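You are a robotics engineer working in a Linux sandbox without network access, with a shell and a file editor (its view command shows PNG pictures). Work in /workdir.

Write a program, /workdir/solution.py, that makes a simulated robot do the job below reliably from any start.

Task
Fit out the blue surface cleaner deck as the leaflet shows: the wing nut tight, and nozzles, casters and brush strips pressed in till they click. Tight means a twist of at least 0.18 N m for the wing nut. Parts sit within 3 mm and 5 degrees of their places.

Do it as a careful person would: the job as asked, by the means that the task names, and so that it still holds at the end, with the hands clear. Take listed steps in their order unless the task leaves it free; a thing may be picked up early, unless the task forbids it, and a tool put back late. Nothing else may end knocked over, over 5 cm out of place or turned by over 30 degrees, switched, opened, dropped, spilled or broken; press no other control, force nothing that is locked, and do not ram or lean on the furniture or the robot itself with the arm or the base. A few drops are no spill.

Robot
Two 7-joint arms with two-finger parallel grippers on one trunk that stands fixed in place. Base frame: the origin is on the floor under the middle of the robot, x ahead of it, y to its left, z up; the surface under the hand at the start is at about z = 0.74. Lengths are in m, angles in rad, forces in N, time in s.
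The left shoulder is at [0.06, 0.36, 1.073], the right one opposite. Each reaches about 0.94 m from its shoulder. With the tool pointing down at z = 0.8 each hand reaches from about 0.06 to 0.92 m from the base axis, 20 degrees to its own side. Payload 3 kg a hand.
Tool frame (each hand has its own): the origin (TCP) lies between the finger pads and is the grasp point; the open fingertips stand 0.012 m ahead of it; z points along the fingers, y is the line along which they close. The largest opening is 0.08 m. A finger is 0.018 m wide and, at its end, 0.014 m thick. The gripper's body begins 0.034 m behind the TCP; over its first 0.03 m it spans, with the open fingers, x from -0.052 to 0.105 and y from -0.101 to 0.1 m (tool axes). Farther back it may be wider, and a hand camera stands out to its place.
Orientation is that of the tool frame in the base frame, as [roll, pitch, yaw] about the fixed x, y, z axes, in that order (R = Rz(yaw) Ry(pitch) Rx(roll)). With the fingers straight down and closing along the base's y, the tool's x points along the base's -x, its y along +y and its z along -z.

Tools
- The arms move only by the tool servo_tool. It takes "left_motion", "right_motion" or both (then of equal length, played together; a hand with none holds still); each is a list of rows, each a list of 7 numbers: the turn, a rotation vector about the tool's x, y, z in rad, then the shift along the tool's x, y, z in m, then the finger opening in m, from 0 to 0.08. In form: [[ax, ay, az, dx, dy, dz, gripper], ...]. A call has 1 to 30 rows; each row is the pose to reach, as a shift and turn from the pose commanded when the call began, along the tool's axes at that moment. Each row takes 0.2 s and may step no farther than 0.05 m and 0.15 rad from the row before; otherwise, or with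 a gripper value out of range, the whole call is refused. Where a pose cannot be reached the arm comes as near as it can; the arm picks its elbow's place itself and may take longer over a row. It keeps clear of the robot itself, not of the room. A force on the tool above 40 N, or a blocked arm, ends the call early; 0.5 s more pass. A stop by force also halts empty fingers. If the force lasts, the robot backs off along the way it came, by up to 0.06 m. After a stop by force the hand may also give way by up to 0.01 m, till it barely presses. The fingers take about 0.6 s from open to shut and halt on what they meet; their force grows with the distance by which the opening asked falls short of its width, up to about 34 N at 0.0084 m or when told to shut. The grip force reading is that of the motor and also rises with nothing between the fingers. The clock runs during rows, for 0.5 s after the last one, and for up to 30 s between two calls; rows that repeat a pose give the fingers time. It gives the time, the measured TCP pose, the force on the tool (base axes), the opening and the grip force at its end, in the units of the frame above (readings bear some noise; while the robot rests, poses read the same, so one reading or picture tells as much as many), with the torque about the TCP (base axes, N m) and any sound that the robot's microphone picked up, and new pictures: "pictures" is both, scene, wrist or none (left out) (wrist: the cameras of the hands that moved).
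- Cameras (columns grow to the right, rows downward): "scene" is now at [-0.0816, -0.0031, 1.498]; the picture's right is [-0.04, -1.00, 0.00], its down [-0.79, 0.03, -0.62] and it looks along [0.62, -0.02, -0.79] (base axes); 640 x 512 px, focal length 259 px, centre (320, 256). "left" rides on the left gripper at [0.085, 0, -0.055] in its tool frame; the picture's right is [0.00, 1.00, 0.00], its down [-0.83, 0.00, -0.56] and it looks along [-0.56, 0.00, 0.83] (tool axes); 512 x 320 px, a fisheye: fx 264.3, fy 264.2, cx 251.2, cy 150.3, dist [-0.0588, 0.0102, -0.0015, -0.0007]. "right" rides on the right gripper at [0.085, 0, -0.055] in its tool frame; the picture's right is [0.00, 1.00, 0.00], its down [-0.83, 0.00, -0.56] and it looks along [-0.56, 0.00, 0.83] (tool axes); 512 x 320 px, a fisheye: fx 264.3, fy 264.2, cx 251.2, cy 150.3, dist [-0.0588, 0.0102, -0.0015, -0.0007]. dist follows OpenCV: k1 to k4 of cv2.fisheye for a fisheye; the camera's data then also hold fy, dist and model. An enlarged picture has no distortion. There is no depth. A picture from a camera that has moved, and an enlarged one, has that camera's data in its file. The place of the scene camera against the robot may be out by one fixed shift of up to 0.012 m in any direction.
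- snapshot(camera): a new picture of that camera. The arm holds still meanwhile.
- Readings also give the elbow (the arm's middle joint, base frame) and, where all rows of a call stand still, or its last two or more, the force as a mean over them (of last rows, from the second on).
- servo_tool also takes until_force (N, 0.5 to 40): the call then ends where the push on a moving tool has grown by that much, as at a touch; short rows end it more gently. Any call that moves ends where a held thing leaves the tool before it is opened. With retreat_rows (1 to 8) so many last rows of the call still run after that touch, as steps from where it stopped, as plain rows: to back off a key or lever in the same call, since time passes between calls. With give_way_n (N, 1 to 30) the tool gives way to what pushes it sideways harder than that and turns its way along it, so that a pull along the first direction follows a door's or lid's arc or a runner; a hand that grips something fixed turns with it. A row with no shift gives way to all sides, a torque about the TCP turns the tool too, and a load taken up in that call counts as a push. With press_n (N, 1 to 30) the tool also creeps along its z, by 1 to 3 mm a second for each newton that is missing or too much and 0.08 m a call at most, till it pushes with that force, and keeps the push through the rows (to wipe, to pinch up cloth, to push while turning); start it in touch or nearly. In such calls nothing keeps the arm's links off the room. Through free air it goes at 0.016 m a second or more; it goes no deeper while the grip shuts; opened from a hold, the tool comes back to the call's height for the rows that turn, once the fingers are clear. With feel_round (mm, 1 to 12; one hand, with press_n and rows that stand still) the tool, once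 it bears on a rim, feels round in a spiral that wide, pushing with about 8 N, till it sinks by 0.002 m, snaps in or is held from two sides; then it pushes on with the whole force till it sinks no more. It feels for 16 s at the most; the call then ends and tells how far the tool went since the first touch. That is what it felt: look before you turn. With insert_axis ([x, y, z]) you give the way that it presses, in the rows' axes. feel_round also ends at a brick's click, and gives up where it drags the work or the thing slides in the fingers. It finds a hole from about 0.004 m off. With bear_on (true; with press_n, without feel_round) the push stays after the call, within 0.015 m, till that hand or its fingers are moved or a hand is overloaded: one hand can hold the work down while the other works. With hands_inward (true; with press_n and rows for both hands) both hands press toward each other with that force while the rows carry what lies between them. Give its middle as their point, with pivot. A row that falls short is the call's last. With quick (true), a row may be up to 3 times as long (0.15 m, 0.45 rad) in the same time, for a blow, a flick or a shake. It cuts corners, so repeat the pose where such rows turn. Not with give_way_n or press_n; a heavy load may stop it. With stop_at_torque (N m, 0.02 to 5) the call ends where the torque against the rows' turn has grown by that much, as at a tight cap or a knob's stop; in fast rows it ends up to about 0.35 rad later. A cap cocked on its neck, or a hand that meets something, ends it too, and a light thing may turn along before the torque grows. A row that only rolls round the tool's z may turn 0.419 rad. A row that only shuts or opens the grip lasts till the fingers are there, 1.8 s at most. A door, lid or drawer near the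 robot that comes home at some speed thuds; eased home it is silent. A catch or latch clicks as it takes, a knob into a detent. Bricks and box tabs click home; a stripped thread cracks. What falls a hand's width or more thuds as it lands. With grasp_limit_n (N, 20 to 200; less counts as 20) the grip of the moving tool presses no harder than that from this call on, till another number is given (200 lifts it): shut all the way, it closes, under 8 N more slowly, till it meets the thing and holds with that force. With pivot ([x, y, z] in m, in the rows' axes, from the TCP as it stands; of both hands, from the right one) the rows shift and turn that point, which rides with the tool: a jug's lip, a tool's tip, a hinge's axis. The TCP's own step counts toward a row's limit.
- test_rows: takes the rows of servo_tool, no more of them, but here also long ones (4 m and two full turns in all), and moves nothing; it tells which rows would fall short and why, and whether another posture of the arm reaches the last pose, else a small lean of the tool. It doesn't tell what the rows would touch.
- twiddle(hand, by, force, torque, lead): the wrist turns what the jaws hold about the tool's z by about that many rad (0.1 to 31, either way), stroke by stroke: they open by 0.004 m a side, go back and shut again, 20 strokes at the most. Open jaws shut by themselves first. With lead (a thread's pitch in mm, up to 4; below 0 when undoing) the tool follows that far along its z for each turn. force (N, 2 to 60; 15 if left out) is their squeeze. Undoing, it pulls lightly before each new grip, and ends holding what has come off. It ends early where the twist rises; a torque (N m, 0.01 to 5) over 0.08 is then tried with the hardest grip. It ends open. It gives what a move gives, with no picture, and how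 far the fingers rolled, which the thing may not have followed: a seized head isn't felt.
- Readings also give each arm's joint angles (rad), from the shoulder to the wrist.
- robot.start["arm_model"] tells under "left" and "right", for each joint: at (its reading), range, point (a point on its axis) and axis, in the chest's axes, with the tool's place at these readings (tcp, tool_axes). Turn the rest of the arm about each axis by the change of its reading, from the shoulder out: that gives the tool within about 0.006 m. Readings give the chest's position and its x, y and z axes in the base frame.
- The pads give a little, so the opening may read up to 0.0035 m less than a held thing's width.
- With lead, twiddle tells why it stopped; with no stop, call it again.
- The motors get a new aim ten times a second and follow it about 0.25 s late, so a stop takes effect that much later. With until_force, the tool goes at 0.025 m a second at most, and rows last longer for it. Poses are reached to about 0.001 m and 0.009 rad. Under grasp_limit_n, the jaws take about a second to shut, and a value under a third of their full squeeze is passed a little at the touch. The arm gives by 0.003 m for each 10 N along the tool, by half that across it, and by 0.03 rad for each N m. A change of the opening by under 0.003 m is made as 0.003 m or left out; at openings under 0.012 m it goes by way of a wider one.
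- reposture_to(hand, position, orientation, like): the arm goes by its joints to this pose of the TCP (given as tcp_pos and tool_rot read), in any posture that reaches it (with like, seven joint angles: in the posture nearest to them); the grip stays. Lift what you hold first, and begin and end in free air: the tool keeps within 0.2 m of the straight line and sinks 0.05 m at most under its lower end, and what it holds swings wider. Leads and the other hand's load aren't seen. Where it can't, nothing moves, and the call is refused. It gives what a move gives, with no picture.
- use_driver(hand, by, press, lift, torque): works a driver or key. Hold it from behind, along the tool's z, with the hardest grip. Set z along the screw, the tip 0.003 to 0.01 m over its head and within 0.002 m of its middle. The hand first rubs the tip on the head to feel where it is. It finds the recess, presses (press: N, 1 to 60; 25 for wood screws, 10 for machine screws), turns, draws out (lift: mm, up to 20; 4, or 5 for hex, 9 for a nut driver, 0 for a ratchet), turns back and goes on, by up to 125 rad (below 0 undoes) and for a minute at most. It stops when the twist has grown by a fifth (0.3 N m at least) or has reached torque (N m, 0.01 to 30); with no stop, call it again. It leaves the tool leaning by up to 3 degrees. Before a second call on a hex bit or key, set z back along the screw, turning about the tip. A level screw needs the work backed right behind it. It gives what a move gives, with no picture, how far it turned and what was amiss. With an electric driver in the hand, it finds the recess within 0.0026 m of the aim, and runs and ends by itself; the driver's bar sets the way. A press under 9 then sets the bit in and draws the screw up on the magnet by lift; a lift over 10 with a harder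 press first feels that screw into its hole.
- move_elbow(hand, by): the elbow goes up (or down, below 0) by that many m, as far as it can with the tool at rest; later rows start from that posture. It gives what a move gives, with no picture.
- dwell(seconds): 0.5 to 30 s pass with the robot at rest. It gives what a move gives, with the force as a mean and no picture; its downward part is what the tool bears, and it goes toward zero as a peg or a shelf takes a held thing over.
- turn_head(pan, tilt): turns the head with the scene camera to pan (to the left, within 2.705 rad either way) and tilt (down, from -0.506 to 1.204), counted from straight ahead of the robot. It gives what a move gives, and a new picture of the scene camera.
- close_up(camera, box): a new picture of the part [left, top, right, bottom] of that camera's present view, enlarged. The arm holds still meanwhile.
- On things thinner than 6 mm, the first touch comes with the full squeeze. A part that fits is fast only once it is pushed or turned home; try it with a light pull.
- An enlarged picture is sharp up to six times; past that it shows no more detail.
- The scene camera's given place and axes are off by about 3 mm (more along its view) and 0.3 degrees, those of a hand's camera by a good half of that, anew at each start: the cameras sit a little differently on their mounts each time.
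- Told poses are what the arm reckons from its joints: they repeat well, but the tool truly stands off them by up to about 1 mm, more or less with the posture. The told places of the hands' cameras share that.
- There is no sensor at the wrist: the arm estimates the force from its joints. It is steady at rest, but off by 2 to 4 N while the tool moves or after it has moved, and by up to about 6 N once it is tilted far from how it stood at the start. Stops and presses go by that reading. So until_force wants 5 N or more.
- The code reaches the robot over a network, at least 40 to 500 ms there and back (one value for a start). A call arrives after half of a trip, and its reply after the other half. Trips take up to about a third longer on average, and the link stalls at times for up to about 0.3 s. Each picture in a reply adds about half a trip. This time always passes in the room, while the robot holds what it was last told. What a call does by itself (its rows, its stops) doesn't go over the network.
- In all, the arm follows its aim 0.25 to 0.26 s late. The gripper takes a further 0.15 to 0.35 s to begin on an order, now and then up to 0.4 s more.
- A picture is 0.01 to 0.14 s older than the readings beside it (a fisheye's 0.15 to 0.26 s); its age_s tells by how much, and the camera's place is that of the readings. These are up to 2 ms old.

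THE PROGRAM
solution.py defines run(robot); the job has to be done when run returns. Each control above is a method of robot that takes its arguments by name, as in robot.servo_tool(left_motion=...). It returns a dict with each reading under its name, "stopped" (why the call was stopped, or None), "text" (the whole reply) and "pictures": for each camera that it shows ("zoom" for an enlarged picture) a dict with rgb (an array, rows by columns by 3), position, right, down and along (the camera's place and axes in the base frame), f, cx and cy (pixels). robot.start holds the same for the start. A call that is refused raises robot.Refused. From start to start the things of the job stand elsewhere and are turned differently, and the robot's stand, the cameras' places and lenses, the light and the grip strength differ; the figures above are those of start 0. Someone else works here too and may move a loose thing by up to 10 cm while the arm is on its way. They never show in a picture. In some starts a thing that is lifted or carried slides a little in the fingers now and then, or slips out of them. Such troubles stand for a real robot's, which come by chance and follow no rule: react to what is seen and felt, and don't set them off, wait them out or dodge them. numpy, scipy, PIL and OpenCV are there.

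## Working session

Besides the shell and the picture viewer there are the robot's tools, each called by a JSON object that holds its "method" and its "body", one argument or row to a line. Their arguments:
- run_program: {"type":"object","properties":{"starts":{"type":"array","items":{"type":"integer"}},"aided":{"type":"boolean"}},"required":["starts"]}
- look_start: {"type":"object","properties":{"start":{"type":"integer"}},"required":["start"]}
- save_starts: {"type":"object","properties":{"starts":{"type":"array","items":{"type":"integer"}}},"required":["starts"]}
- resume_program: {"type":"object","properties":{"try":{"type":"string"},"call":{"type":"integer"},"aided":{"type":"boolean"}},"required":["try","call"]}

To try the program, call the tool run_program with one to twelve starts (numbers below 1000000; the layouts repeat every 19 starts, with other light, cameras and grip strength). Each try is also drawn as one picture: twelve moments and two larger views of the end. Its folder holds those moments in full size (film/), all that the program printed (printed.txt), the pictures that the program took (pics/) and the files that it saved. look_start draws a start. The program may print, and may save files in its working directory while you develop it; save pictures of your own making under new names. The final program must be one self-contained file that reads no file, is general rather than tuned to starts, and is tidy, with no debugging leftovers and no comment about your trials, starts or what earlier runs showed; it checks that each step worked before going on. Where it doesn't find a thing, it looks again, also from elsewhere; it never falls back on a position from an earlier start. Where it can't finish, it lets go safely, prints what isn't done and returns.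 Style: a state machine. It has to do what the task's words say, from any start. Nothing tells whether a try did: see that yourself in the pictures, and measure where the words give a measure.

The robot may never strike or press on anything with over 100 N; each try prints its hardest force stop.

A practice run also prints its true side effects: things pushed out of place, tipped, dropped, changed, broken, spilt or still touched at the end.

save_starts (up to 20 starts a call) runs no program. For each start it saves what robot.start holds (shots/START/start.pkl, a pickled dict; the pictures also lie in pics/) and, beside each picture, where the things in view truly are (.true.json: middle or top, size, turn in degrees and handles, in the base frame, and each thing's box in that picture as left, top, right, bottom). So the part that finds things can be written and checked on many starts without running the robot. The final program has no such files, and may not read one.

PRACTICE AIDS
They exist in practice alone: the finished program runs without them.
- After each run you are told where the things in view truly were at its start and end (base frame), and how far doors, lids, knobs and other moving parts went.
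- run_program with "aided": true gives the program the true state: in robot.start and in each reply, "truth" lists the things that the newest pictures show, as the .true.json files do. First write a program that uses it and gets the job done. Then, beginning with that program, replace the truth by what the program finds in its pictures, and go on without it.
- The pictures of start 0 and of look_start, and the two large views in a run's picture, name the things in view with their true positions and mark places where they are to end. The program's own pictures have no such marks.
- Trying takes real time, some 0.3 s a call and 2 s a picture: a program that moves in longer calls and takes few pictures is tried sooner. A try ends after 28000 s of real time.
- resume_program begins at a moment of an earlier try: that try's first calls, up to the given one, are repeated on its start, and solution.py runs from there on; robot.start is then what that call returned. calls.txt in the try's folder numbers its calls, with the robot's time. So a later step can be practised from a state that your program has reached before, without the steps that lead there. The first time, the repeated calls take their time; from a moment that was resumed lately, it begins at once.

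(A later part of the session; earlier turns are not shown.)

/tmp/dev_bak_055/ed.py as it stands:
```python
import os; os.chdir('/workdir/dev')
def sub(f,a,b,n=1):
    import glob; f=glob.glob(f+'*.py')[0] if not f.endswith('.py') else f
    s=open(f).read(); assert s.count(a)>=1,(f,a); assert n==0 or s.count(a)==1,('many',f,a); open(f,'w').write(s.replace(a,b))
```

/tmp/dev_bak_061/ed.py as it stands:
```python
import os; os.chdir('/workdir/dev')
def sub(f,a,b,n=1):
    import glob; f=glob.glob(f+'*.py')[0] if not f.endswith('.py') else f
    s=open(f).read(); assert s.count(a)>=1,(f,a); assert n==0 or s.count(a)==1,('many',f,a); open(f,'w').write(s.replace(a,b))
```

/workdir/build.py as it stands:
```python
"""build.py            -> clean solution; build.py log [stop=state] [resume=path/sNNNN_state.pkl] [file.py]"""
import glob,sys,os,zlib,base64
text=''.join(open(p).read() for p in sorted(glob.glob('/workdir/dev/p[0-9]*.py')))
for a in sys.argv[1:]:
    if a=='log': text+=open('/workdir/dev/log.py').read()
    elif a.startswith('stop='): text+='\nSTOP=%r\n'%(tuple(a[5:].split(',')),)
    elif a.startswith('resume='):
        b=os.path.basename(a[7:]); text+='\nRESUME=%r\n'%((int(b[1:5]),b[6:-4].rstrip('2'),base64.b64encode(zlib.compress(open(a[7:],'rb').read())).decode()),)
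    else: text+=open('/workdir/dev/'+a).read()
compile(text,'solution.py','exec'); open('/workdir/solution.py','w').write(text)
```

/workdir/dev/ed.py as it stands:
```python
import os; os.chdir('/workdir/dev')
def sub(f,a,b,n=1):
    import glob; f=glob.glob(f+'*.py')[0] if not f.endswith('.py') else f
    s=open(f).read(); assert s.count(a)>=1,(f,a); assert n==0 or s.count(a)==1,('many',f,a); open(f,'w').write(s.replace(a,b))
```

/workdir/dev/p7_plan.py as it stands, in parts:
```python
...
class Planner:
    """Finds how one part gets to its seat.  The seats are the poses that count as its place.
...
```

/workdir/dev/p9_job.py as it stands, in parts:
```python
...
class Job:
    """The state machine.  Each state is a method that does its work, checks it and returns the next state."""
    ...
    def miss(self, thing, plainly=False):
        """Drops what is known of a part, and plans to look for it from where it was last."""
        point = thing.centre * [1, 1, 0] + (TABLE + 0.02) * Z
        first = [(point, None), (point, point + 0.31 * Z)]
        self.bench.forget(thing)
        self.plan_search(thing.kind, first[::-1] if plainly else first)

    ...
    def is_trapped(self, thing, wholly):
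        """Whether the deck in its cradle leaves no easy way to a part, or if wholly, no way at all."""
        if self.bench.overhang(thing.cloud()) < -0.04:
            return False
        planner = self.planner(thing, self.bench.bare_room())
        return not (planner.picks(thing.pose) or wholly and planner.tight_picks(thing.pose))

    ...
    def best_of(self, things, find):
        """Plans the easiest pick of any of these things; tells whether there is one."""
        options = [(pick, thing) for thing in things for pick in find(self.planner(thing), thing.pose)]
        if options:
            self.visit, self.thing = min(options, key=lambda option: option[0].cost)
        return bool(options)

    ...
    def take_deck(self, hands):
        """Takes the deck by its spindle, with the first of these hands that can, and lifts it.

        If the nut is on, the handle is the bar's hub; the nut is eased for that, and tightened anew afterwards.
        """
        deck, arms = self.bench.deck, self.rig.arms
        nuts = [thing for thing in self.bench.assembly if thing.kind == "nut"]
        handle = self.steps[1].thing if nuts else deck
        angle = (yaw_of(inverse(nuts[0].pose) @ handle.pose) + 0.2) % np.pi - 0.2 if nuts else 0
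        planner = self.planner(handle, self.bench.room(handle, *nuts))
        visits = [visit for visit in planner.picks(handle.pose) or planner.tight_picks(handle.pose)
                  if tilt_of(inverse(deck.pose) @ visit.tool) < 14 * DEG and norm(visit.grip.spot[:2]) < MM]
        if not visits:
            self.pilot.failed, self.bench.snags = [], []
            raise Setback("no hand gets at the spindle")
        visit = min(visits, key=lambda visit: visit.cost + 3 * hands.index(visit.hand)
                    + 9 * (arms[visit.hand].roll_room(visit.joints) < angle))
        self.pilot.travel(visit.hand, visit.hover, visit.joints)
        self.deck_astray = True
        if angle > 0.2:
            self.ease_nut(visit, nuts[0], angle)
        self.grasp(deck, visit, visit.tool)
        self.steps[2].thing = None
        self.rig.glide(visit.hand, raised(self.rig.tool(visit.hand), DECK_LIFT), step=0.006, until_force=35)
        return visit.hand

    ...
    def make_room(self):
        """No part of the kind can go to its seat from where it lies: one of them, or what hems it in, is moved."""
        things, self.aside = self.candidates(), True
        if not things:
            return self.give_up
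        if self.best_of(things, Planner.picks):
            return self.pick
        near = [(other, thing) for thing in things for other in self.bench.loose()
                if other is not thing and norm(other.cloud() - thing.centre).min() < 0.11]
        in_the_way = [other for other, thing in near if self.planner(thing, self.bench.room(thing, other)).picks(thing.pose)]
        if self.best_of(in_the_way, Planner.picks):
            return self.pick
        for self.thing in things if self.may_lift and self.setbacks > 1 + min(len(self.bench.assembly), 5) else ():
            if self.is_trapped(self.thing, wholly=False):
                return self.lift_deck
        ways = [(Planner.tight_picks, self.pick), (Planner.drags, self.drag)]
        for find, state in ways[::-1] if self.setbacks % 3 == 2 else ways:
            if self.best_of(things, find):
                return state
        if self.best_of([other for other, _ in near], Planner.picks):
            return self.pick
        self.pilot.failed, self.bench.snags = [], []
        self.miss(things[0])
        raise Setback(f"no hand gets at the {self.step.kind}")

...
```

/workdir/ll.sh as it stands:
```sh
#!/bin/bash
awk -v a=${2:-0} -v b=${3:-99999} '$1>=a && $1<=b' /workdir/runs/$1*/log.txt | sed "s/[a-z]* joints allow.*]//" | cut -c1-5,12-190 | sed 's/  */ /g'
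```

```bash
cd /workdir/dev; python - <<'E'
from ed import *
s=open('p9_job.py').read()
a=s.index('        for self.thing in things if self.may_lift and self.setbacks >'); b=s.index('        self.pilot.failed, self.bench.snags = [], []\n        self.miss(things[0])')
new='''        trapped = [thing for thing in things if self.may_lift and self.setbacks > 1 and self.is_trapped(thing, wholly=False)]
        if not trapped or self.setbacks <= 1 + min(len(self.bench.assembly), 5):
            ways = [(Planner.tight_picks, self.pick), (Planner.drags, self.drag)]
            for find, state in ways[::-1] if self.setbacks % 3 == 2 else ways:
                if self.best_of(things, find):
                    return state
        if trapped:
            self.thing = trapped[0]
            return self.lift_deck
        if self.best_of([other for other, _ in near], Planner.picks):
            return self.pick
'''
open('p9_job.py','w').write(s[:a]+new+s[b:])
open('x_nostrip.py','w').write('''
_ns=Job.next_step
def _ns2(self):
    r=_ns(self)
    return None if self.step and self.step.kind=="strip" else r
_ns2.__name__="next_step"
Job.next_step=_ns2
''')
E
grep -n "def make_room" -A32 p9_job.py; cd ..; python build.py log resume=runs/064_start513/s0427_lift_deck.pkl x_nostrip.py
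```

```text
441:    def make_room(self):
442-        """No part of the kind can go to its seat from where it lies: one of them, or what hems it in, is moved."""
443-        things, self.aside = self.candidates(), True
444-        if not things:
445-            return self.give_up
446-        if self.best_of(things, Planner.picks):
447-            return self.pick
448-        near = [(other, thing) for thing in things for other in self.bench.loose()
449-                if other is not thing and norm(other.cloud() - thing.centre).min() < 0.11]
450-        in_the_way = [other for other, thing in near if self.planner(thing, self.bench.room(thing, other)).picks(thing.pose)]
451-        if self.best_of(in_the_way, Planner.picks):
452-            return self.pick
453-        trapped = [thing for thing in things if self.may_lift and self.setbacks > 1 and self.is_trapped(thing, wholly=False)]
454-        if not trapped or self.setbacks <= 1 + min(len(self.bench.assembly), 5):
455-            ways = [(Planner.tight_picks, self.pick), (Planner.drags, self.drag)]
456-            for find, state in ways[::-1] if self.setbacks % 3 == 2 else ways:
457-                if self.best_of(things, find):
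458-                    return state
459-        if trapped:
460-            self.thing = trapped[0]
461-            return self.lift_deck
462-        if self.best_of([other for other, _ in near], Planner.picks):
463-            return self.pick
464-        self.pilot.failed, self.bench.snags = [], []
465-        self.miss(things[0])
466-        raise Setback(f"no hand gets at the {self.step.kind}")
467-
468-    def drag(self):
469-        """Draws a part that no grip gets at into the open."""
470-        rig, thing, drag, hand = self.rig, self.thing, self.visit, self.visit.hand
471-        before = thing.centre
472-        self.approach(thing, drag)
473-        if norm(thing.centre - before) > 5 * MM:
```

{"method": "resume_program", "body": {
  "try": "064_start513",
  "call": 427
}}

```text
start 513: the program ran to its end; ended at 1240 s after 127 calls; force stops 0; side effects: none; picture: runs/066_start513/film.png
truly, at the start (base frame, m): ball bearing middle [0.351, -0.114, 0.744], turned 125.0 degrees; spray bar middle [0.569, -0.439, 0.749], turned 0.0 degrees; wing nut middle [0.401, -0.32, 0.747], turned -104.0 degrees; cleaner nozzle middle [0.668, -0.521, 0.75], turned 29.0 degrees; cleaner nozzle middle [0.344, -0.249, 0.75], turned 151.0 degrees; stem caster middle [0.699, -0.168, 0.753], turned 82.0 degrees; stem caster middle [0.4, -0.412, 0.753], turned -102.0 degrees; stem caster middle [0.564, -0.251, 0.753], turned -111.0 degrees; stem caster middle [0.536, -0.506, 0.753], turned -33.0 degrees; brush strip middle [0.415, 0.113, 0.758], turned -3.0 degrees; brush strip middle [0.514, 0.182, 0.758], turned -3.0 degrees; brush strip middle [0.51, 0.238, 0.758], turned 0.0 degrees; brush strip middle [0.526, 0.368, 0.758], turned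 -3.0 degrees; parts block middle [0.545, -0.325, 0.751], turned -90.0 degrees; cleaner deck middle [0.515, -0.07, 0.79], turned -90.0 degrees
truly, at the end (base frame, m): ball bearing middle [0.515, -0.07, 0.796], turned -57.0 degrees; spray bar middle [0.515, -0.07, 0.81], turned 90.0 degrees; wing nut middle [0.515, -0.07, 0.827], turned 29.0 degrees; cleaner nozzle middle [0.515, 0.022, 0.82], turned -165.0 degrees; cleaner nozzle middle [0.515, -0.162, 0.82], turned -60.0 degrees; stem caster middle [0.397, 0.043, 0.822], turned -90.0 degrees; stem caster middle [0.632, -0.192, 0.82], turned -90.0 degrees; stem caster middle [0.397, -0.192, 0.82], turned -90.0 degrees; stem caster middle [0.632, 0.043, 0.82], turned -90.0 degrees; brush strip middle [0.415, 0.113, 0.758], turned -3.0 degrees; brush strip middle [0.514, 0.182, 0.758], turned -3.0 degrees; brush strip middle [0.51, 0.238, 0.758], turned 0.0 degrees; brush strip middle [0.526, 0.368, 0.758], turned -3.0 degrees; cleaner deck middle [0.515, -0.07, 0.79], turned -90.0 degrees; parts block middle [0.545, -0.328, 0.751], turned -92.0 degrees
nut fitted
caster fitted
```

```bash
cd /workdir; ./ll.sh 066_start513 427 520 | cut -c1-150 | grep -v "== \(choose\|recover\|route\)\| aim \|view [0-9]* $\|repos" | awk '{ if ($0 ~ /servo/ && $0 ~ /w 0.0(79|80|8 )/) next; print }' | head -75
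```

```text
 427 == lift_deck
 432 servo l dt 1.4 [0.5151, -0.0692, 0.8752] F [0.4, -1.0, -1.2] Tz -0.02 w 0.0335 j7 -0.698 
 433 servo l dt 3.5 [0.5151, -0.0691, 0.8749] F [1.3, -0.7, 0.4] Tz -0.16 w 0.0416 j7 -2.166 
 434 servo l {'until_force': 10} dt 2.4 [0.5149, -0.0691, 0.8331] F [1.3, 0.2, 0.2] Tz 0.03 w 0.0416 j7 -2.131 
 435 servo l dt 1.7 [0.5148, -0.0697, 0.8332] F [1.9, -3.2, -0.4] Tz 0.26 w 0.0143 j7 -2.121 
 436 servo l dt 4.9 [0.5156, -0.0694, 0.8331] F [1.8, -2.1, 0.0] Tz -0.45 w 0.0143 j7 -0.716 
 437 servo l dt 1.2 [0.5157, -0.0684, 0.833] F [2.4, 0.7, -0.4] Tz -0.22 w 0.0423 j7 -0.712 
 438 servo l dt 1.6 [0.5147, -0.0695, 0.8363] F [2.1, -1.1, -0.2] Tz 0.05 w 0.0423 j7 -0.717 
 439 servo l {'until_force': 10} dt 1.6 [0.515, -0.0698, 0.8148] F [0.2, -1.1, 0.9] Tz 0.07 w 0.0423 j7 -0.71 
 440 servo l dt 1.7 [0.5151, -0.0698, 0.815] F [-0.1, -0.9, 0.9] Tz 0.08 w 0.0259 j7 -0.71 
 440 - deck [ 0.516 -0.07 0.806]
 441 servo l {'until_force': 35} dt 2.6 [0.5152, -0.0691, 0.8598] F [1.8, -1.2, -20.0] Tz -0.1 w 0.0259 j7 -0.724 
 442 servo l dt 6.6 [0.5148, 0.1629, 0.8611] F [0.5, -0.1, -20.4] Tz -0.1 w 0.0259 j7 -1.114 
 443 servo l dt 1.0 [0.5152, 0.171, 0.8597] F [2.2, 0.3, -19.8] Tz 0.08 w 0.0259 j7 -1.129 
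 443 == uncover
 443 == pick caster right tilt 1 cost 3.0 at [0.557, -0.241, 0.762] spot [5.0, 0.0, 29.0] w 36 aside
 447 view 447 caster 0.79/0.79/0.94 [ 0.571 -0.254 0.752]
 448 servo r dt 1.9 [0.5567, -0.24, 0.7838] F [1.0, 0.3, 0.0] Tz -0.04 w 0.043 j7 1.546 
 449 servo r {'until_force': 10} dt 1.7 [0.5558, -0.2408, 0.7618] F [1.2, -0.2, -0.1] Tz 0.06 w 0.043 j7 1.536 
 450 servo r dt 1.7 [0.5557, -0.2405, 0.7616] F [1.1, 0.0, 0.4] Tz -0.03 w 0.0343 j7 1.536 
 450 - caster [ 0.571 -0.254 0.752]
 451 servo r dt 1.8 [0.5561, -0.2402, 0.8212] F [0.5, 0.2, -1.4] Tz 0.1 w 0.0343 j7 1.525 
 451 == lay_down
 452 servo r dt 8.2 [0.5565, -0.2398, 0.9804] F [0.6, 0.8, -0.8] Tz -0.03 w 0.0343 j7 1.511 
 455 servo r dt 2.0 [0.7275, -0.349, 0.8125] F [1.7, 0.8, -1.5] Tz 0.07 w 0.0343 j7 -0.819 
 456 servo r dt 1.0 [0.7282, -0.349, 0.7773] F [1.3, 0.4, -0.6] Tz 0.03 w 0.0343 j7 -0.81 
 457 servo r {'until_force': 6} dt 2.2 [0.7278, -0.3485, 0.7616] F [0.0, 0.4, 1.1] Tz -0.04 w 0.0343 j7 -0.798 stopped in row 7 (right hand): the forc
 458 servo r dt 1.0 [0.7281, -0.3484, 0.7614] F [0.0, 0.5, 0.9] Tz -0.01 w 0.0463 j7 -0.798 
 459 servo r dt 1.6 [0.7271, -0.349, 0.8215] F [-0.2, -0.9, 0.9] Tz 0.04 w 0.0463 j7 -0.798 
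 459 - caster [ 0.733 -0.329 0.752]
 459 == search
 460 servo r dt 2.1 [0.7267, -0.348, 0.9803] F [0.1, 1.0, 1.0] Tz 0.09 w 0.0463 j7 -0.798 
 462 servo r dt 1.0 [0.7332, -0.2891, 0.9784] F [-0.4, -0.9, 0.0] Tz 0.01 w 0.0463 j7 -1.11 
 465 + caster [ 0.732 -0.328 0.752] yaw 1 z [-0. 1. -0.]
 465 view 464 leaflet 0.31/0.81/0.22 [ 0.852 -0.015 0.873]
 465 view 465 caster 0.65/0.65/1.00 bearing 0.21/0.21/1.00 [ 0.732 -0.328 0.752]
 465 == uncover
 465 == lower_deck
 468 servo l dt 6.6 [0.5149, -0.0624, 0.8596] F [1.6, 0.2, -19.9] Tz -0.12 w 0.0259 j7 -0.714 
 469 servo l dt 1.0 [0.515, -0.0694, 0.8602] F [1.9, 0.5, -19.5] Tz -0.13 w 0.0259 j7 -0.714 
 472 view 472 deck 0.68/0.68/0.57 [ 0.515 -0.07 0.851]
 475 servo l dt 1.0 [0.5152, -0.0703, 0.8597] F [1.3, -0.6, -20.6] Tz -0.21 w 0.0259 j7 -0.703 
 476 servo l {'until_force': 10} dt 4.9 [0.5149, -0.0697, 0.8227] F [0.8, 0.2, -17.9] Tz -0.03 w 0.0259 j7 -0.691 stopped in row 21 (left hand): the f
 477 servo l dt 6.6 [0.5156, -0.0701, 0.8208] F [1.4, 0.3, -20.5] Tz -0.22 w 0.0259 j7 -0.689 
 478 servo l {'until_force': 10} dt 1.7 [0.5152, -0.07, 0.8165] F [3.1, -0.7, -12.7] Tz -0.13 w 0.0259 j7 -0.686 
 479 servo l dt 6.6 [0.515, -0.0701, 0.8166] F [2.9, -2.4, -7.9] Tz -0.28 w 0.0259 j7 -0.689 
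 480 servo l {'until_force': 10} dt 1.3 [0.515, -0.0701, 0.8166] F [-0.1, -2.1, -3.1] Tz -0.24 w 0.0259 j7 -0.691 
 481 servo l dt 6.6 [0.5155, -0.0702, 0.8165] F [3.6, -4.8, 1.5] Tz -0.4 w 0.0259 j7 -0.688 
 482 servo l {'until_force': 10} dt 1.2 [0.5155, -0.0702, 0.8165] F [2.4, -3.5, 5.6] Tz -0.16 w 0.0259 j7 -0.686 
 483 servo l dt 6.6 [0.5155, -0.0699, 0.8164] F [1.3, -2.1, 10.1] Tz 0.1 w 0.0259 j7 -0.682 
 484 servo l dt 2.0 [0.5151, -0.0693, 0.8163] F [2.1, 0.6, -0.4] Tz -0.19 w 0.0458 j7 -0.684 
 485 servo l dt 1.6 [0.5144, -0.0686, 0.8648] F [1.8, 0.1, -1.1] Tz -0.05 w 0.0458 j7 -0.7 
 486 servo l dt 1.3 [0.5152, -0.0688, 0.8758] F [1.7, -0.8, -1.6] Tz 0.04 w 0.0458 j7 -0.705 
 486 == check_deck
 487 servo l dt 1.9 [0.5153, -0.0689, 0.9804] F [0.8, -0.1, 0.0] Tz -0.04 w 0.0458 j7 -0.74 
 489 servo l dt 1.0 [0.5176, -0.0159, 1.0731] F [2.0, -1.2, 0.3] Tz -0.08 w 0.0458 j7 -0.752 
 499 view 499 deck 0.66/0.66/0.91 [ 0.515 -0.07 0.806]
 499 == next_step
 499 == tighten
 502 servo r dt 1.2 [0.5151, -0.0692, 0.8931] F [1.2, 1.1, 0.6] Tz -0.02 w 0.052 j7 -1.002 
 503 view 503 nut 0.77/0.77/1.00 [ 0.515 -0.069 0.827]
 504 servo r dt 1.9 [0.5148, -0.0691, 0.8586] F [0.7, 1.2, 0.9] Tz -0.04 w 0.052 j7 -0.515 
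 505 servo r {'until_force': 10} dt 1.8 [0.5145, -0.0687, 0.8334] F [1.5, 1.2, 1.0] Tz 0.04 w 0.052 j7 -0.518 
 506 servo r {'stop_at_torque': 0.5} dt 2.2 [0.5154, -0.0688, 0.833] F [1.4, 0.3, 1.8] Tz -0.05 w 0.0139 j7 0.279 stopped in row 5 (right hand): the t
 507 servo r dt 1.5 [0.5154, -0.0688, 0.833] F [0.5, 0.6, 0.9] Tz -0.21 w 0.0218 j7 0.29 
 508 servo r {'stop_at_torque': 0.4} dt 1.9 [0.5154, -0.0689, 0.833] F [2.6, 0.9, 0.5] Tz 0.06 w 0.0139 j7 0.389 stopped in row 4 (right hand): the to
 509 servo r dt 1.2 [0.5154, -0.0689, 0.833] F [2.3, 0.5, 0.4] Tz 0.12 w 0.0519 j7 0.391 
 510 servo r dt 1.4 [0.5146, -0.069, 0.8782] F [1.7, 1.4, 0.9] Tz -0.02 w 0.0519 j7 0.422 
 512 view 511 nut 0.51/0.51/1.00 [ 0.515 -0.069 0.827]
 512 view 512 bar 0.91/0.91/0.66 [ 0.515 -0.069 0.81 ]
 512 == tick_off mem ['289248', '289248']
 512 ## nut fitted
 512 == next_step
 512 == pick caster right tilt 12 cost 0.1 at [0.727, -0.3, 0.754] spot [0.0, 0.0, -10.0] w 10 
 513 servo r dt 3.9 [0.5148, -0.0696, 0.9805] F [1.4, -0.2, 0.4] Tz 0.14 w 0.0519 j7 0.475 
```

```bash
cd /workdir; python build.py; python -m pyflakes solution.py 2>&1 | head; awk 'length>125' solution.py | wc -l; wc -l solution.py; grep -n "open(\|pickle\|print(" solution.py; grep -n "\.clicks\|paint_share" solution.py | cut -c1-140; cp -r dev /tmp/dev_bak_067
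```

```text
python3.13: No module named pyflakes
13
2822 solution.py
2151:                print(f"{state.__name__}: {trouble}")
2727:        print(f"{self.step.kind} fitted")
2808:                    print(trouble)
2813:        print("not done: " + ", ".join(missing) if missing else "all parts are fitted")
2818:            print(trouble)
626:    def paint_share(self, pose, view):
680:        paint = max(self.paint_share(fit.pose, view)[0] for view in views)
748:            dark = min(1, *(self.paint_share(fit.pose, view)[0] / 0.85 for view in plain))
808:                paint = np.median([self.paint_share(fit.pose, view)[0] for view in views])
823:            return fit.merit + fit.seen + self.paint_share(fit.pose, view)[0] - self.spill(fit.pose, view)
1763:        paint = looks.paint_share(fit.pose, view)[0]
1832:        plain = kind == "strip" and looks.paint_share(fit.pose, view)[0] - spill > 0.82
1904:            share, count = LOOKS[thing.kind].paint_share(thing.pose, wide)
2115:        self.clicks, self.thing = kind in ("nozzle", "caster", "strip"), None
2167:        return bool(self.step) and self.step.clicks and self.rig.clicked
2439:        for force in (14, 19, 24, 30) if step.clicks else (8,):
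2443:        return not step.clicks
```

{"method": "run_program", "body": {
  "starts": [1000,1001,1002,1003,1004,1005]
}}

```text
start 1000: the program ran to its end; ended at 1428 s after 687 calls; force stops 0; side effects: none; picture: runs/067_start1000/film.png
truly, at the start (base frame, m): ball bearing middle [0.389, -0.02, 0.744], turned 101.0 degrees; spray bar middle [0.491, -0.448, 0.749], turned 20.0 degrees; wing nut middle [0.328, -0.258, 0.747], turned -130.0 degrees; cleaner nozzle middle [0.593, -0.246, 0.75], turned -83.0 degrees; cleaner nozzle middle [0.703, -0.366, 0.75], turned 93.0 degrees; stem caster middle [0.393, -0.281, 0.753], turned 112.0 degrees; stem caster middle [0.389, -0.35, 0.753], turned -78.0 degrees; stem caster middle [0.695, -0.265, 0.753], turned 38.0 degrees; stem caster middle [0.312, -0.182, 0.753], turned -57.0 degrees; brush strip middle [0.518, 0.117, 0.758], turned 1.0 degrees; brush strip middle [0.51, 0.188, 0.758], turned 0.0 degrees; brush strip middle [0.553, 0.267, 0.758], turned 16.0 degrees; brush strip middle [0.544, 0.38, 0.758], turned -166.0 degrees; parts block middle [0.545, -0.325, 0.751], turned -90.0 degrees; cleaner deck middle [0.515, -0.07, 0.79], turned -90.0 degrees; leaflet middle [0.83, 0.001, 0.873], turned -93.0 degrees
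truly, at the end (base frame, m): ball bearing middle [0.515, -0.07, 0.796], turned -167.0 degrees; spray bar middle [0.515, -0.07, 0.81], turned 90.0 degrees; wing nut middle [0.515, -0.07, 0.827], turned 57.0 degrees; cleaner nozzle middle [0.515, -0.162, 0.82], turned -41.0 degrees; cleaner nozzle middle [0.516, 0.022, 0.82], turned 14.0 degrees; stem caster middle [0.632, -0.192, 0.82], turned -90.0 degrees; stem caster middle [0.633, 0.042, 0.82], turned -90.0 degrees; stem caster middle [0.397, -0.192, 0.82], turned -90.0 degrees; stem caster middle [0.398, 0.043, 0.82], turned -89.0 degrees; brush strip middle [0.404, -0.07, 0.827], turned 90.0 degrees; brush strip middle [0.515, -0.181, 0.827], turned 180.0 degrees; brush strip middle [0.515, 0.041, 0.827], turned 0.0 degrees; brush strip middle [0.626, -0.07, 0.827], turned -90.0 degrees; pressure knob middle [0.54, 0.63, 0.825], turned -90.0 degrees; scrap tray middle [0.51, 0.83, 0.753], turned -90.0 degrees; new piston middle [0.48, 0.465, 0.772], turned -90.0 degrees
lay_down: the bearing has slipped out of the right hand
seat: the right hand did not get where it was sent
seat: the bearing has slipped out of the right hand
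bearing fitted
bar fitted
nut fitted
nozzle fitted
nozzle fitted
caster fitted
caster fitted
caster fitted
caster fitted
strip fitted
strip fitted
strip fitted
strip fitted
all parts are fitted

start 1001: the program ran to its end; ended at 1129 s after 327 calls; force stops 0; side effects: none; picture: runs/067_start1001/film.png
truly, at the start (base frame, m): ball bearing middle [0.623, -0.448, 0.744], turned -123.0 degrees; spray bar middle [0.58, -0.395, 0.749], turned 0.0 degrees; wing nut middle [0.738, -0.12, 0.747], turned 104.0 degrees; cleaner nozzle middle [0.565, -0.187, 0.75], turned -88.0 degrees; cleaner nozzle middle [0.4, -0.21, 0.75], turned 151.0 degrees; stem caster middle [0.512, -0.464, 0.753], turned 63.0 degrees; stem caster middle [0.507, -0.362, 0.753], turned 89.0 degrees; stem caster middle [0.776, -0.27, 0.753], turned 19.0 degrees; stem caster middle [0.42, -0.301, 0.753], turned -137.0 degrees; brush strip middle [0.53, 0.166, 0.758], turned 2.0 degrees; brush strip middle [0.56, 0.238, 0.758], turned 0.0 degrees; brush strip middle [0.523, 0.316, 0.758], turned 14.0 degrees; brush strip middle [0.634, 0.418, 0.758], turned 178.0 degrees; cleaner deck middle [0.565, -0.02, 0.79], turned -90.0 degrees; parts block middle [0.595, -0.275, 0.751], turned -90.0 degrees; leaflet middle [0.878, 0.06, 0.873], turned -89.0 degrees
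truly, at the end (base frame, m): ball bearing middle [0.565, -0.019, 0.796], turned -107.0 degrees; spray bar middle [0.565, -0.02, 0.81], turned 90.0 degrees; wing nut middle [0.751, -0.152, 0.747], turned 62.0 degrees; cleaner nozzle middle [0.565, -0.187, 0.75], turned -88.0 degrees; cleaner nozzle middle [0.4, -0.21, 0.75], turned 151.0 degrees; stem caster middle [0.512, -0.464, 0.753], turned 63.0 degrees; stem caster middle [0.507, -0.362, 0.753], turned 89.0 degrees; stem caster middle [0.618, -0.423, 0.753], turned -100.0 degrees; stem caster middle [0.42, -0.301, 0.753], turned -137.0 degrees; brush strip middle [0.53, 0.166, 0.758], turned 2.0 degrees; brush strip middle [0.56, 0.238, 0.758], turned 0.0 degrees; brush strip middle [0.523, 0.316, 0.758], turned 14.0 degrees; brush strip middle [0.634, 0.418, 0.758], turned 178.0 degrees; pressure knob middle [0.59, 0.68, 0.825], turned -90.0 degrees; ceramic plunger middle [0.251, -0.94, 0.76], turned -180.0 degrees; new piston middle [0.53, 0.515, 0.772], turned -90.0 degrees
bearing fitted
bar fitted
lay_down: the nut has slipped out of the right hand
make_room: no hand gets at the nut
make_room: no hand gets at the nut
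make_room: no hand gets at the nut
make_room: no hand gets at the nut
make_room: no hand gets at the nut
make_room: no hand gets at the nut
make_room: no hand gets at the nut
make_room: no hand gets at the nut
make_room: no hand gets at the nut
make_room: no hand gets at the nut
make_room: no hand gets at the nut
make_room: no hand gets at the nut
not done: nut, nozzle, nozzle, caster, caster, caster, caster, strip, strip, strip, strip

start 1002: the program ran to its end; ended at 1600 s after 728 calls; force stops 0; side effects: none; picture: runs/067_start1002/film.png
truly, at the start (base frame, m): ball bearing middle [0.328, -0.219, 0.744], turned 43.0 degrees; spray bar middle [0.578, -0.397, 0.749], turned 178.0 degrees; wing nut middle [0.428, -0.381, 0.747], turned -82.0 degrees; cleaner nozzle middle [0.274, 0.056, 0.75], turned -89.0 degrees; cleaner nozzle middle [0.273, -0.22, 0.75], turned 57.0 degrees; stem caster middle [0.334, -0.312, 0.753], turned -43.0 degrees; stem caster middle [0.655, -0.342, 0.753], turned -106.0 degrees; stem caster middle [0.619, -0.258, 0.753], turned 134.0 degrees; stem caster middle [0.442, -0.458, 0.753], turned 78.0 degrees; brush strip middle [0.443, 0.178, 0.758], turned -179.0 degrees; brush strip middle [0.46, 0.238, 0.758], turned 0.0 degrees; brush strip middle [0.46, 0.288, 0.758], turned 0.0 degrees; brush strip middle [0.46, 0.37, 0.758], turned 21.0 degrees; cleaner deck middle [0.465, -0.02, 0.79], turned -90.0 degrees; leaflet middle [0.755, 0.059, 0.873], turned -83.0 degrees; parts block middle [0.495, -0.275, 0.751], turned -90.0 degrees
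truly, at the end (base frame, m): ball bearing middle [0.464, -0.02, 0.796], turned 61.0 degrees; spray bar middle [0.465, -0.02, 0.81], turned -90.0 degrees; wing nut middle [0.465, -0.02, 0.827], turned 114.0 degrees; cleaner nozzle middle [0.465, 0.072, 0.82], turned -177.0 degrees; cleaner nozzle middle [0.464, -0.112, 0.82], turned 61.0 degrees; stem caster middle [0.582, -0.142, 0.82], turned -89.0 degrees; stem caster middle [0.582, 0.092, 0.82], turned -90.0 degrees; stem caster middle [0.347, -0.142, 0.82], turned -90.0 degrees; stem caster middle [0.347, 0.092, 0.82], turned -90.0 degrees; brush strip middle [0.465, -0.131, 0.827], turned -180.0 degrees; brush strip middle [0.575, -0.02, 0.827], turned -90.0 degrees; brush strip middle [0.464, 0.09, 0.827], turned 0.0 degrees; brush strip middle [0.354, -0.02, 0.827], turned 91.0 degrees; pressure knob middle [0.49, 0.68, 0.825], turned -90.0 degrees; new piston middle [0.427, 0.513, 0.772], turned -93.0 degrees; piston collar middle [0.427, 0.512, 0.747], turned -91.0 degrees
seat: the bearing has slipped out of the left hand
pick: the bearing lies otherwise than it seemed
bearing fitted
bar fitted
nut fitted
nozzle fitted
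nozzle fitted
caster fitted
caster fitted
caster fitted
pick: the right arm finds no clear way
caster fitted
strip fitted
seat: the strip has slipped out of the left hand
seat: the strip has slipped out of the left hand
strip fitted
strip fitted
lay_down: the strip has slipped out of the left hand
strip fitted
all parts are fitted

start 1003: the program ran to its end; ended at 2015 s after 925 calls; force stops 0; side effects: none; picture: runs/067_start1003/film.png
truly, at the start (base frame, m): ball bearing middle [0.389, -0.043, 0.744], turned -73.0 degrees; spray bar middle [0.469, -0.504, 0.749], turned 125.0 degrees; wing nut middle [0.741, -0.189, 0.747], turned -111.0 degrees; cleaner nozzle middle [0.383, -0.338, 0.75], turned 37.0 degrees; cleaner nozzle middle [0.387, -0.124, 0.75], turned 132.0 degrees; stem caster middle [0.445, -0.195, 0.753], turned -123.0 degrees; stem caster middle [0.781, -0.311, 0.753], turned 74.0 degrees; stem caster middle [0.424, -0.254, 0.753], turned -155.0 degrees; stem caster middle [0.61, -0.393, 0.753], turned -22.0 degrees; brush strip middle [0.559, 0.168, 0.758], turned -8.0 degrees; brush strip middle [0.56, 0.238, 0.758], turned 0.0 degrees; brush strip middle [0.56, 0.288, 0.758], turned 0.0 degrees; brush strip middle [0.644, 0.41, 0.758], turned 5.0 degrees; parts block middle [0.595, -0.275, 0.751], turned -90.0 degrees; cleaner deck middle [0.565, -0.02, 0.79], turned -90.0 degrees
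truly, at the end (base frame, m): ball bearing middle [0.565, -0.02, 0.796], turned 120.0 degrees; spray bar middle [0.565, -0.019, 0.81], turned 89.0 degrees; wing nut middle [0.565, -0.02, 0.827], turned 57.0 degrees; cleaner nozzle middle [0.566, 0.073, 0.82], turned 104.0 degrees; cleaner nozzle middle [0.564, -0.111, 0.82], turned -79.0 degrees; stem caster middle [0.447, -0.142, 0.82], turned -90.0 degrees; stem caster middle [0.683, 0.093, 0.82], turned -90.0 degrees; stem caster middle [0.682, -0.142, 0.82], turned -89.0 degrees; stem caster middle [0.448, 0.093, 0.82], turned -91.0 degrees; brush strip middle [0.454, -0.019, 0.827], turned 90.0 degrees; brush strip middle [0.565, 0.091, 0.827], turned -1.0 degrees; brush strip middle [0.565, -0.13, 0.827], turned 179.0 degrees; brush strip middle [0.676, -0.02, 0.827], turned -90.0 degrees; pressure knob middle [0.59, 0.68, 0.825], turned -90.0 degrees; ceramic plunger middle [0.251, -0.94, 0.76], turned -180.0 degrees; new piston middle [0.53, 0.515, 0.772], turned -90.0 degrees
bearing fitted
bar fitted
pick: the nut lies otherwise than it seemed
hand_over: the nut does not show as it should in the left hand
lay_down: the nut has slipped out of the left hand
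pick: the strip is not where it was
hand_over: the nut has slid in the fingers
hand_over: the nut does not show as it should in the left hand
pick: the nut lies otherwise than it seemed
nut fitted
nozzle fitted
nozzle fitted
caster fitted
hand_over: the caster has slid in the fingers
caster fitted
caster fitted
caster fitted
seat: the strip has slid in the fingers
strip fitted
pick: the strip lies otherwise than it seemed
pick: the strip lies otherwise than it seemed
pick: the fingers did not get hold of the strip
pick: the strip has slipped out of the right hand
strip fitted
pick: the fingers did not get hold of the strip
strip fitted
strip fitted
all parts are fitted

start 1004: the program ran to its end; ended at 1650 s after 754 calls; force stops 1, the hardest at 40 N; side effects: none; picture: runs/067_start1004/film.png
truly, at the start (base frame, m): spray bar middle [0.63, -0.445, 0.749], turned 0.0 degrees; wing nut middle [0.486, -0.279, 0.747], turned -97.0 degrees; cleaner nozzle middle [0.56, -0.503, 0.75], turned -42.0 degrees; cleaner nozzle middle [0.884, -0.272, 0.75], turned -25.0 degrees; stem caster middle [0.521, -0.349, 0.776], turned -32.0 degrees; stem caster middle [0.712, -0.507, 0.753], turned -62.0 degrees; stem caster middle [0.691, -0.236, 0.753], turned 49.0 degrees; stem caster middle [0.454, -0.425, 0.753], turned -63.0 degrees; brush strip middle [0.652, 0.131, 0.758], turned 3.0 degrees; brush strip middle [0.61, 0.188, 0.758], turned 0.0 degrees; brush strip middle [0.586, 0.264, 0.758], turned 13.0 degrees; brush strip middle [0.56, 0.388, 0.758], turned -169.0 degrees; cleaner deck middle [0.615, -0.07, 0.79], turned -90.0 degrees; parts block middle [0.624, -0.347, 0.751], turned -88.0 degrees; leaflet middle [0.924, -0.017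, 0.873], turned -89.0 degrees; new piston middle [0.58, 0.465, 0.772], turned -90.0 degrees
truly, at the end (base frame, m): ball bearing middle [0.616, -0.07, 0.796], turned 155.0 degrees; spray bar middle [0.616, -0.07, 0.81], turned 90.0 degrees; wing nut middle [0.615, -0.07, 0.827], turned 49.0 degrees; cleaner nozzle middle [0.615, -0.162, 0.82], turned -114.0 degrees; cleaner nozzle middle [0.616, 0.022, 0.82], turned -149.0 degrees; stem caster middle [0.733, -0.192, 0.82], turned -89.0 degrees; stem caster middle [0.498, -0.192, 0.82], turned -90.0 degrees; stem caster middle [0.498, 0.043, 0.82], turned -90.0 degrees; stem caster middle [0.733, 0.043, 0.82], turned -90.0 degrees; brush strip middle [0.505, -0.07, 0.827], turned 89.0 degrees; brush strip middle [0.726, -0.07, 0.827], turned -90.0 degrees; brush strip middle [0.616, -0.18, 0.827], turned 179.0 degrees; brush strip middle [0.616, 0.041, 0.827], turned 0.0 degrees; pressure knob middle [0.64, 0.63, 0.825], turned -90.0 degrees; ceramic plunger middle [0.301, -0.99, 0.76], turned -180.0 degrees; ceramic plunger middle [0.243, -0.99, 0.76], turned -180.0 degrees
seat: the bearing has slipped out of the right hand
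bearing fitted
bar fitted
nut fitted
pick: the nozzle has slipped out of the right hand
nozzle fitted
nozzle fitted
caster fitted
caster fitted
caster fitted
caster fitted
strip fitted
strip fitted
strip fitted
strip fitted
all parts are fitted

start 1005: the program ran to its end; ended at 1659 s after 708 calls; force stops 0; side effects: none; picture: runs/067_start1005/film.png
truly, at the start (base frame, m): spray bar middle [0.59, -0.475, 0.749], turned 140.0 degrees; wing nut middle [0.371, -0.302, 0.747], turned 88.0 degrees; cleaner nozzle middle [0.365, -0.388, 0.75], turned -91.0 degrees; cleaner nozzle middle [0.447, -0.241, 0.75], turned 142.0 degrees; stem caster middle [0.333, -0.048, 0.753], turned -106.0 degrees; stem caster middle [0.694, -0.163, 0.753], turned -3.0 degrees; stem caster middle [0.337, -0.142, 0.753], turned 162.0 degrees; stem caster middle [0.747, -0.343, 0.753], turned 129.0 degrees; brush strip middle [0.527, 0.13, 0.758], turned -8.0 degrees; brush strip middle [0.55, 0.382, 0.758], turned 169.0 degrees; brush strip middle [0.387, 0.203, 0.758], turned -93.0 degrees; brush strip middle [0.63, 0.229, 0.758], turned 173.0 degrees; leaflet middle [0.852, 0.029, 0.873], turned -88.0 degrees; parts block middle [0.545, -0.325, 0.751], turned -90.0 degrees; cleaner deck middle [0.515, -0.07, 0.79], turned -90.0 degrees
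truly, at the end (base frame, m): ball bearing middle [0.516, -0.07, 0.796], turned 66.0 degrees; spray bar middle [0.516, -0.07, 0.81], turned 90.0 degrees; wing nut middle [0.516, -0.07, 0.827], turned 46.0 degrees; cleaner nozzle middle [0.516, 0.022, 0.82], turned 105.0 degrees; cleaner nozzle middle [0.515, -0.162, 0.82], turned 177.0 degrees; stem caster middle [0.633, 0.043, 0.82], turned -89.0 degrees; stem caster middle [0.398, 0.043, 0.82], turned -90.0 degrees; stem caster middle [0.398, -0.192, 0.82], turned -90.0 degrees; stem caster middle [0.633, -0.192, 0.82], turned -90.0 degrees; brush strip middle [0.405, -0.07, 0.827], turned 90.0 degrees; brush strip middle [0.516, -0.18, 0.827], turned -179.0 degrees; brush strip middle [0.516, 0.041, 0.827], turned 0.0 degrees; brush strip middle [0.626, -0.07, 0.827], turned -90.0 degrees; pressure knob middle [0.54, 0.63, 0.825], turned -90.0 degrees; scrap tray middle [0.51, 0.83, 0.753], turned -90.0 degrees; new piston middle [0.48, 0.465, 0.772], turned -90.0 degrees
pick: the fingers did not get hold of the bearing
bearing fitted
bar fitted
nut fitted
nozzle fitted
nozzle fitted
caster fitted
caster fitted
caster fitted
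caster fitted
strip fitted
strip fitted
strip fitted
strip fitted
all parts are fitted
```

```bash
cd /workdir; ls dev; wc -l solution.py dev/p*; ls runs | tail -20
```

```text
base0.py
col.py
confset.pkl
dbg.py
ed.py
exp0.py
exp1.py
exp1_keep.py
exp2.py
exp3.py
feas.py
feas2.py
feas3.py
feas4.py
lay0.py
layout.py
load.py
log.py
maps.py
meas.py
mktruth.py
off.py
old
p1_geom.py
p2_shapes.py
p3_fit.py
p3_more.py
p4_arm.py
p5_rig.py
p6_room.py
p7_plan.py
p8_bench.py
p9_job.py
rect.py
resume3.py
stripset.pkl
stripset.py
sv.py
t_hunt.py
t_id.py
t_wide.py
truths.pkl
truthworld.py
why.py
x_a.py
x_drop.py
x_fall.py
x_late.py
x_lift.py
x_nostrip.py
x_s.py
x_strip.py
  2822 solution.py
   246 dev/p1_geom.py
   157 dev/p2_shapes.py
   187 dev/p3_fit.py
   269 dev/p3_more.py
   116 dev/p4_arm.py
   159 dev/p5_rig.py
   193 dev/p6_room.py
   305 dev/p7_plan.py
   464 dev/p8_bench.py
   726 dev/p9_job.py
  5644 total
061_start506
061_start507
061_start508
062_start509
062_start510
062_start526
062_start527
063_start510
064_start511
064_start512
064_start513
064_start514
065_start513
066_start513
067_start1000
067_start1001
067_start1002
067_start1003
067_start1004
067_start1005
```

```bash
cd /workdir; cat runs/067_start1001/printed.txt | head -50; ls runs/067_start1001 | head; ls runs/067_start1001/pics | tail -30; cat dev/off.py
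```

```text
bearing fitted
bar fitted
lay_down: the nut has slipped out of the right hand
make_room: no hand gets at the nut
make_room: no hand gets at the nut
make_room: no hand gets at the nut
make_room: no hand gets at the nut
make_room: no hand gets at the nut
make_room: no hand gets at the nut
make_room: no hand gets at the nut
make_room: no hand gets at the nut
make_room: no hand gets at the nut
make_room: no hand gets at the nut
make_room: no hand gets at the nut
make_room: no hand gets at the nut
not done: nut, nozzle, nozzle, caster, caster, caster, caster, strip, strip, strip, strip
calls.txt
film
film.png
pics
printed.txt
solution.py
334_zoom.json
334_zoom.png
336_zoom.json
336_zoom.png
338_zoom.json
338_zoom.png
343_zoom.json
343_zoom.png
345_zoom.json
345_zoom.png
347_zoom.json
347_zoom.png
350_zoom.json
350_zoom.png
352_zoom.json
352_zoom.png
354_zoom.json
354_zoom.png
359_zoom.json
359_zoom.png
361_zoom.json
361_zoom.png
363_zoom.json
363_zoom.png
366_zoom.json
366_zoom.png
368_zoom.json
368_zoom.png
370_zoom.json
370_zoom.png
import glob,os,sys,pickle,time
_cwd=os.getcwd(); os.makedirs('/tmp/off',exist_ok=True); os.chdir('/tmp/off')
for _f in sorted(glob.glob('/workdir/dev/p[0-9]*.py')): exec(compile(open(_f).read(),_f,'exec'))
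_src=open('/workdir/dev/log.py').read()
exec(_src[:_src.index('@wrap(Fit')]); exec(_src[_src.index('class P('):_src.index('STATES=')])
print=_print; os.chdir(_cwd); sys.path.insert(0,'/workdir')
from mont import mont
class Robot:
    class Refused(Exception): pass
def state(run,n):
    f=sorted(glob.glob(f'/workdir/runs/{run}*/s{n:04d}_*.pkl' if isinstance(n,int) else f'/workdir/runs/{run}*/s{n}*.pkl'),key=len)[0]; return thaw(open(f,'rb').read(),Robot())
def getview(run,n):
    d=pickle.load(open(glob.glob(f'/workdir/runs/{run}*/v{n:04d}.pkl')[0],'rb')); d['rgb']=cv2.imdecode(d['png'],1)
    v=View(d,d['pose'],[(SHAPES[s] if isinstance(s,str) else hand_shape(s),p) for s,p in d['screens']]); v.fits=d['fits']; return v
```

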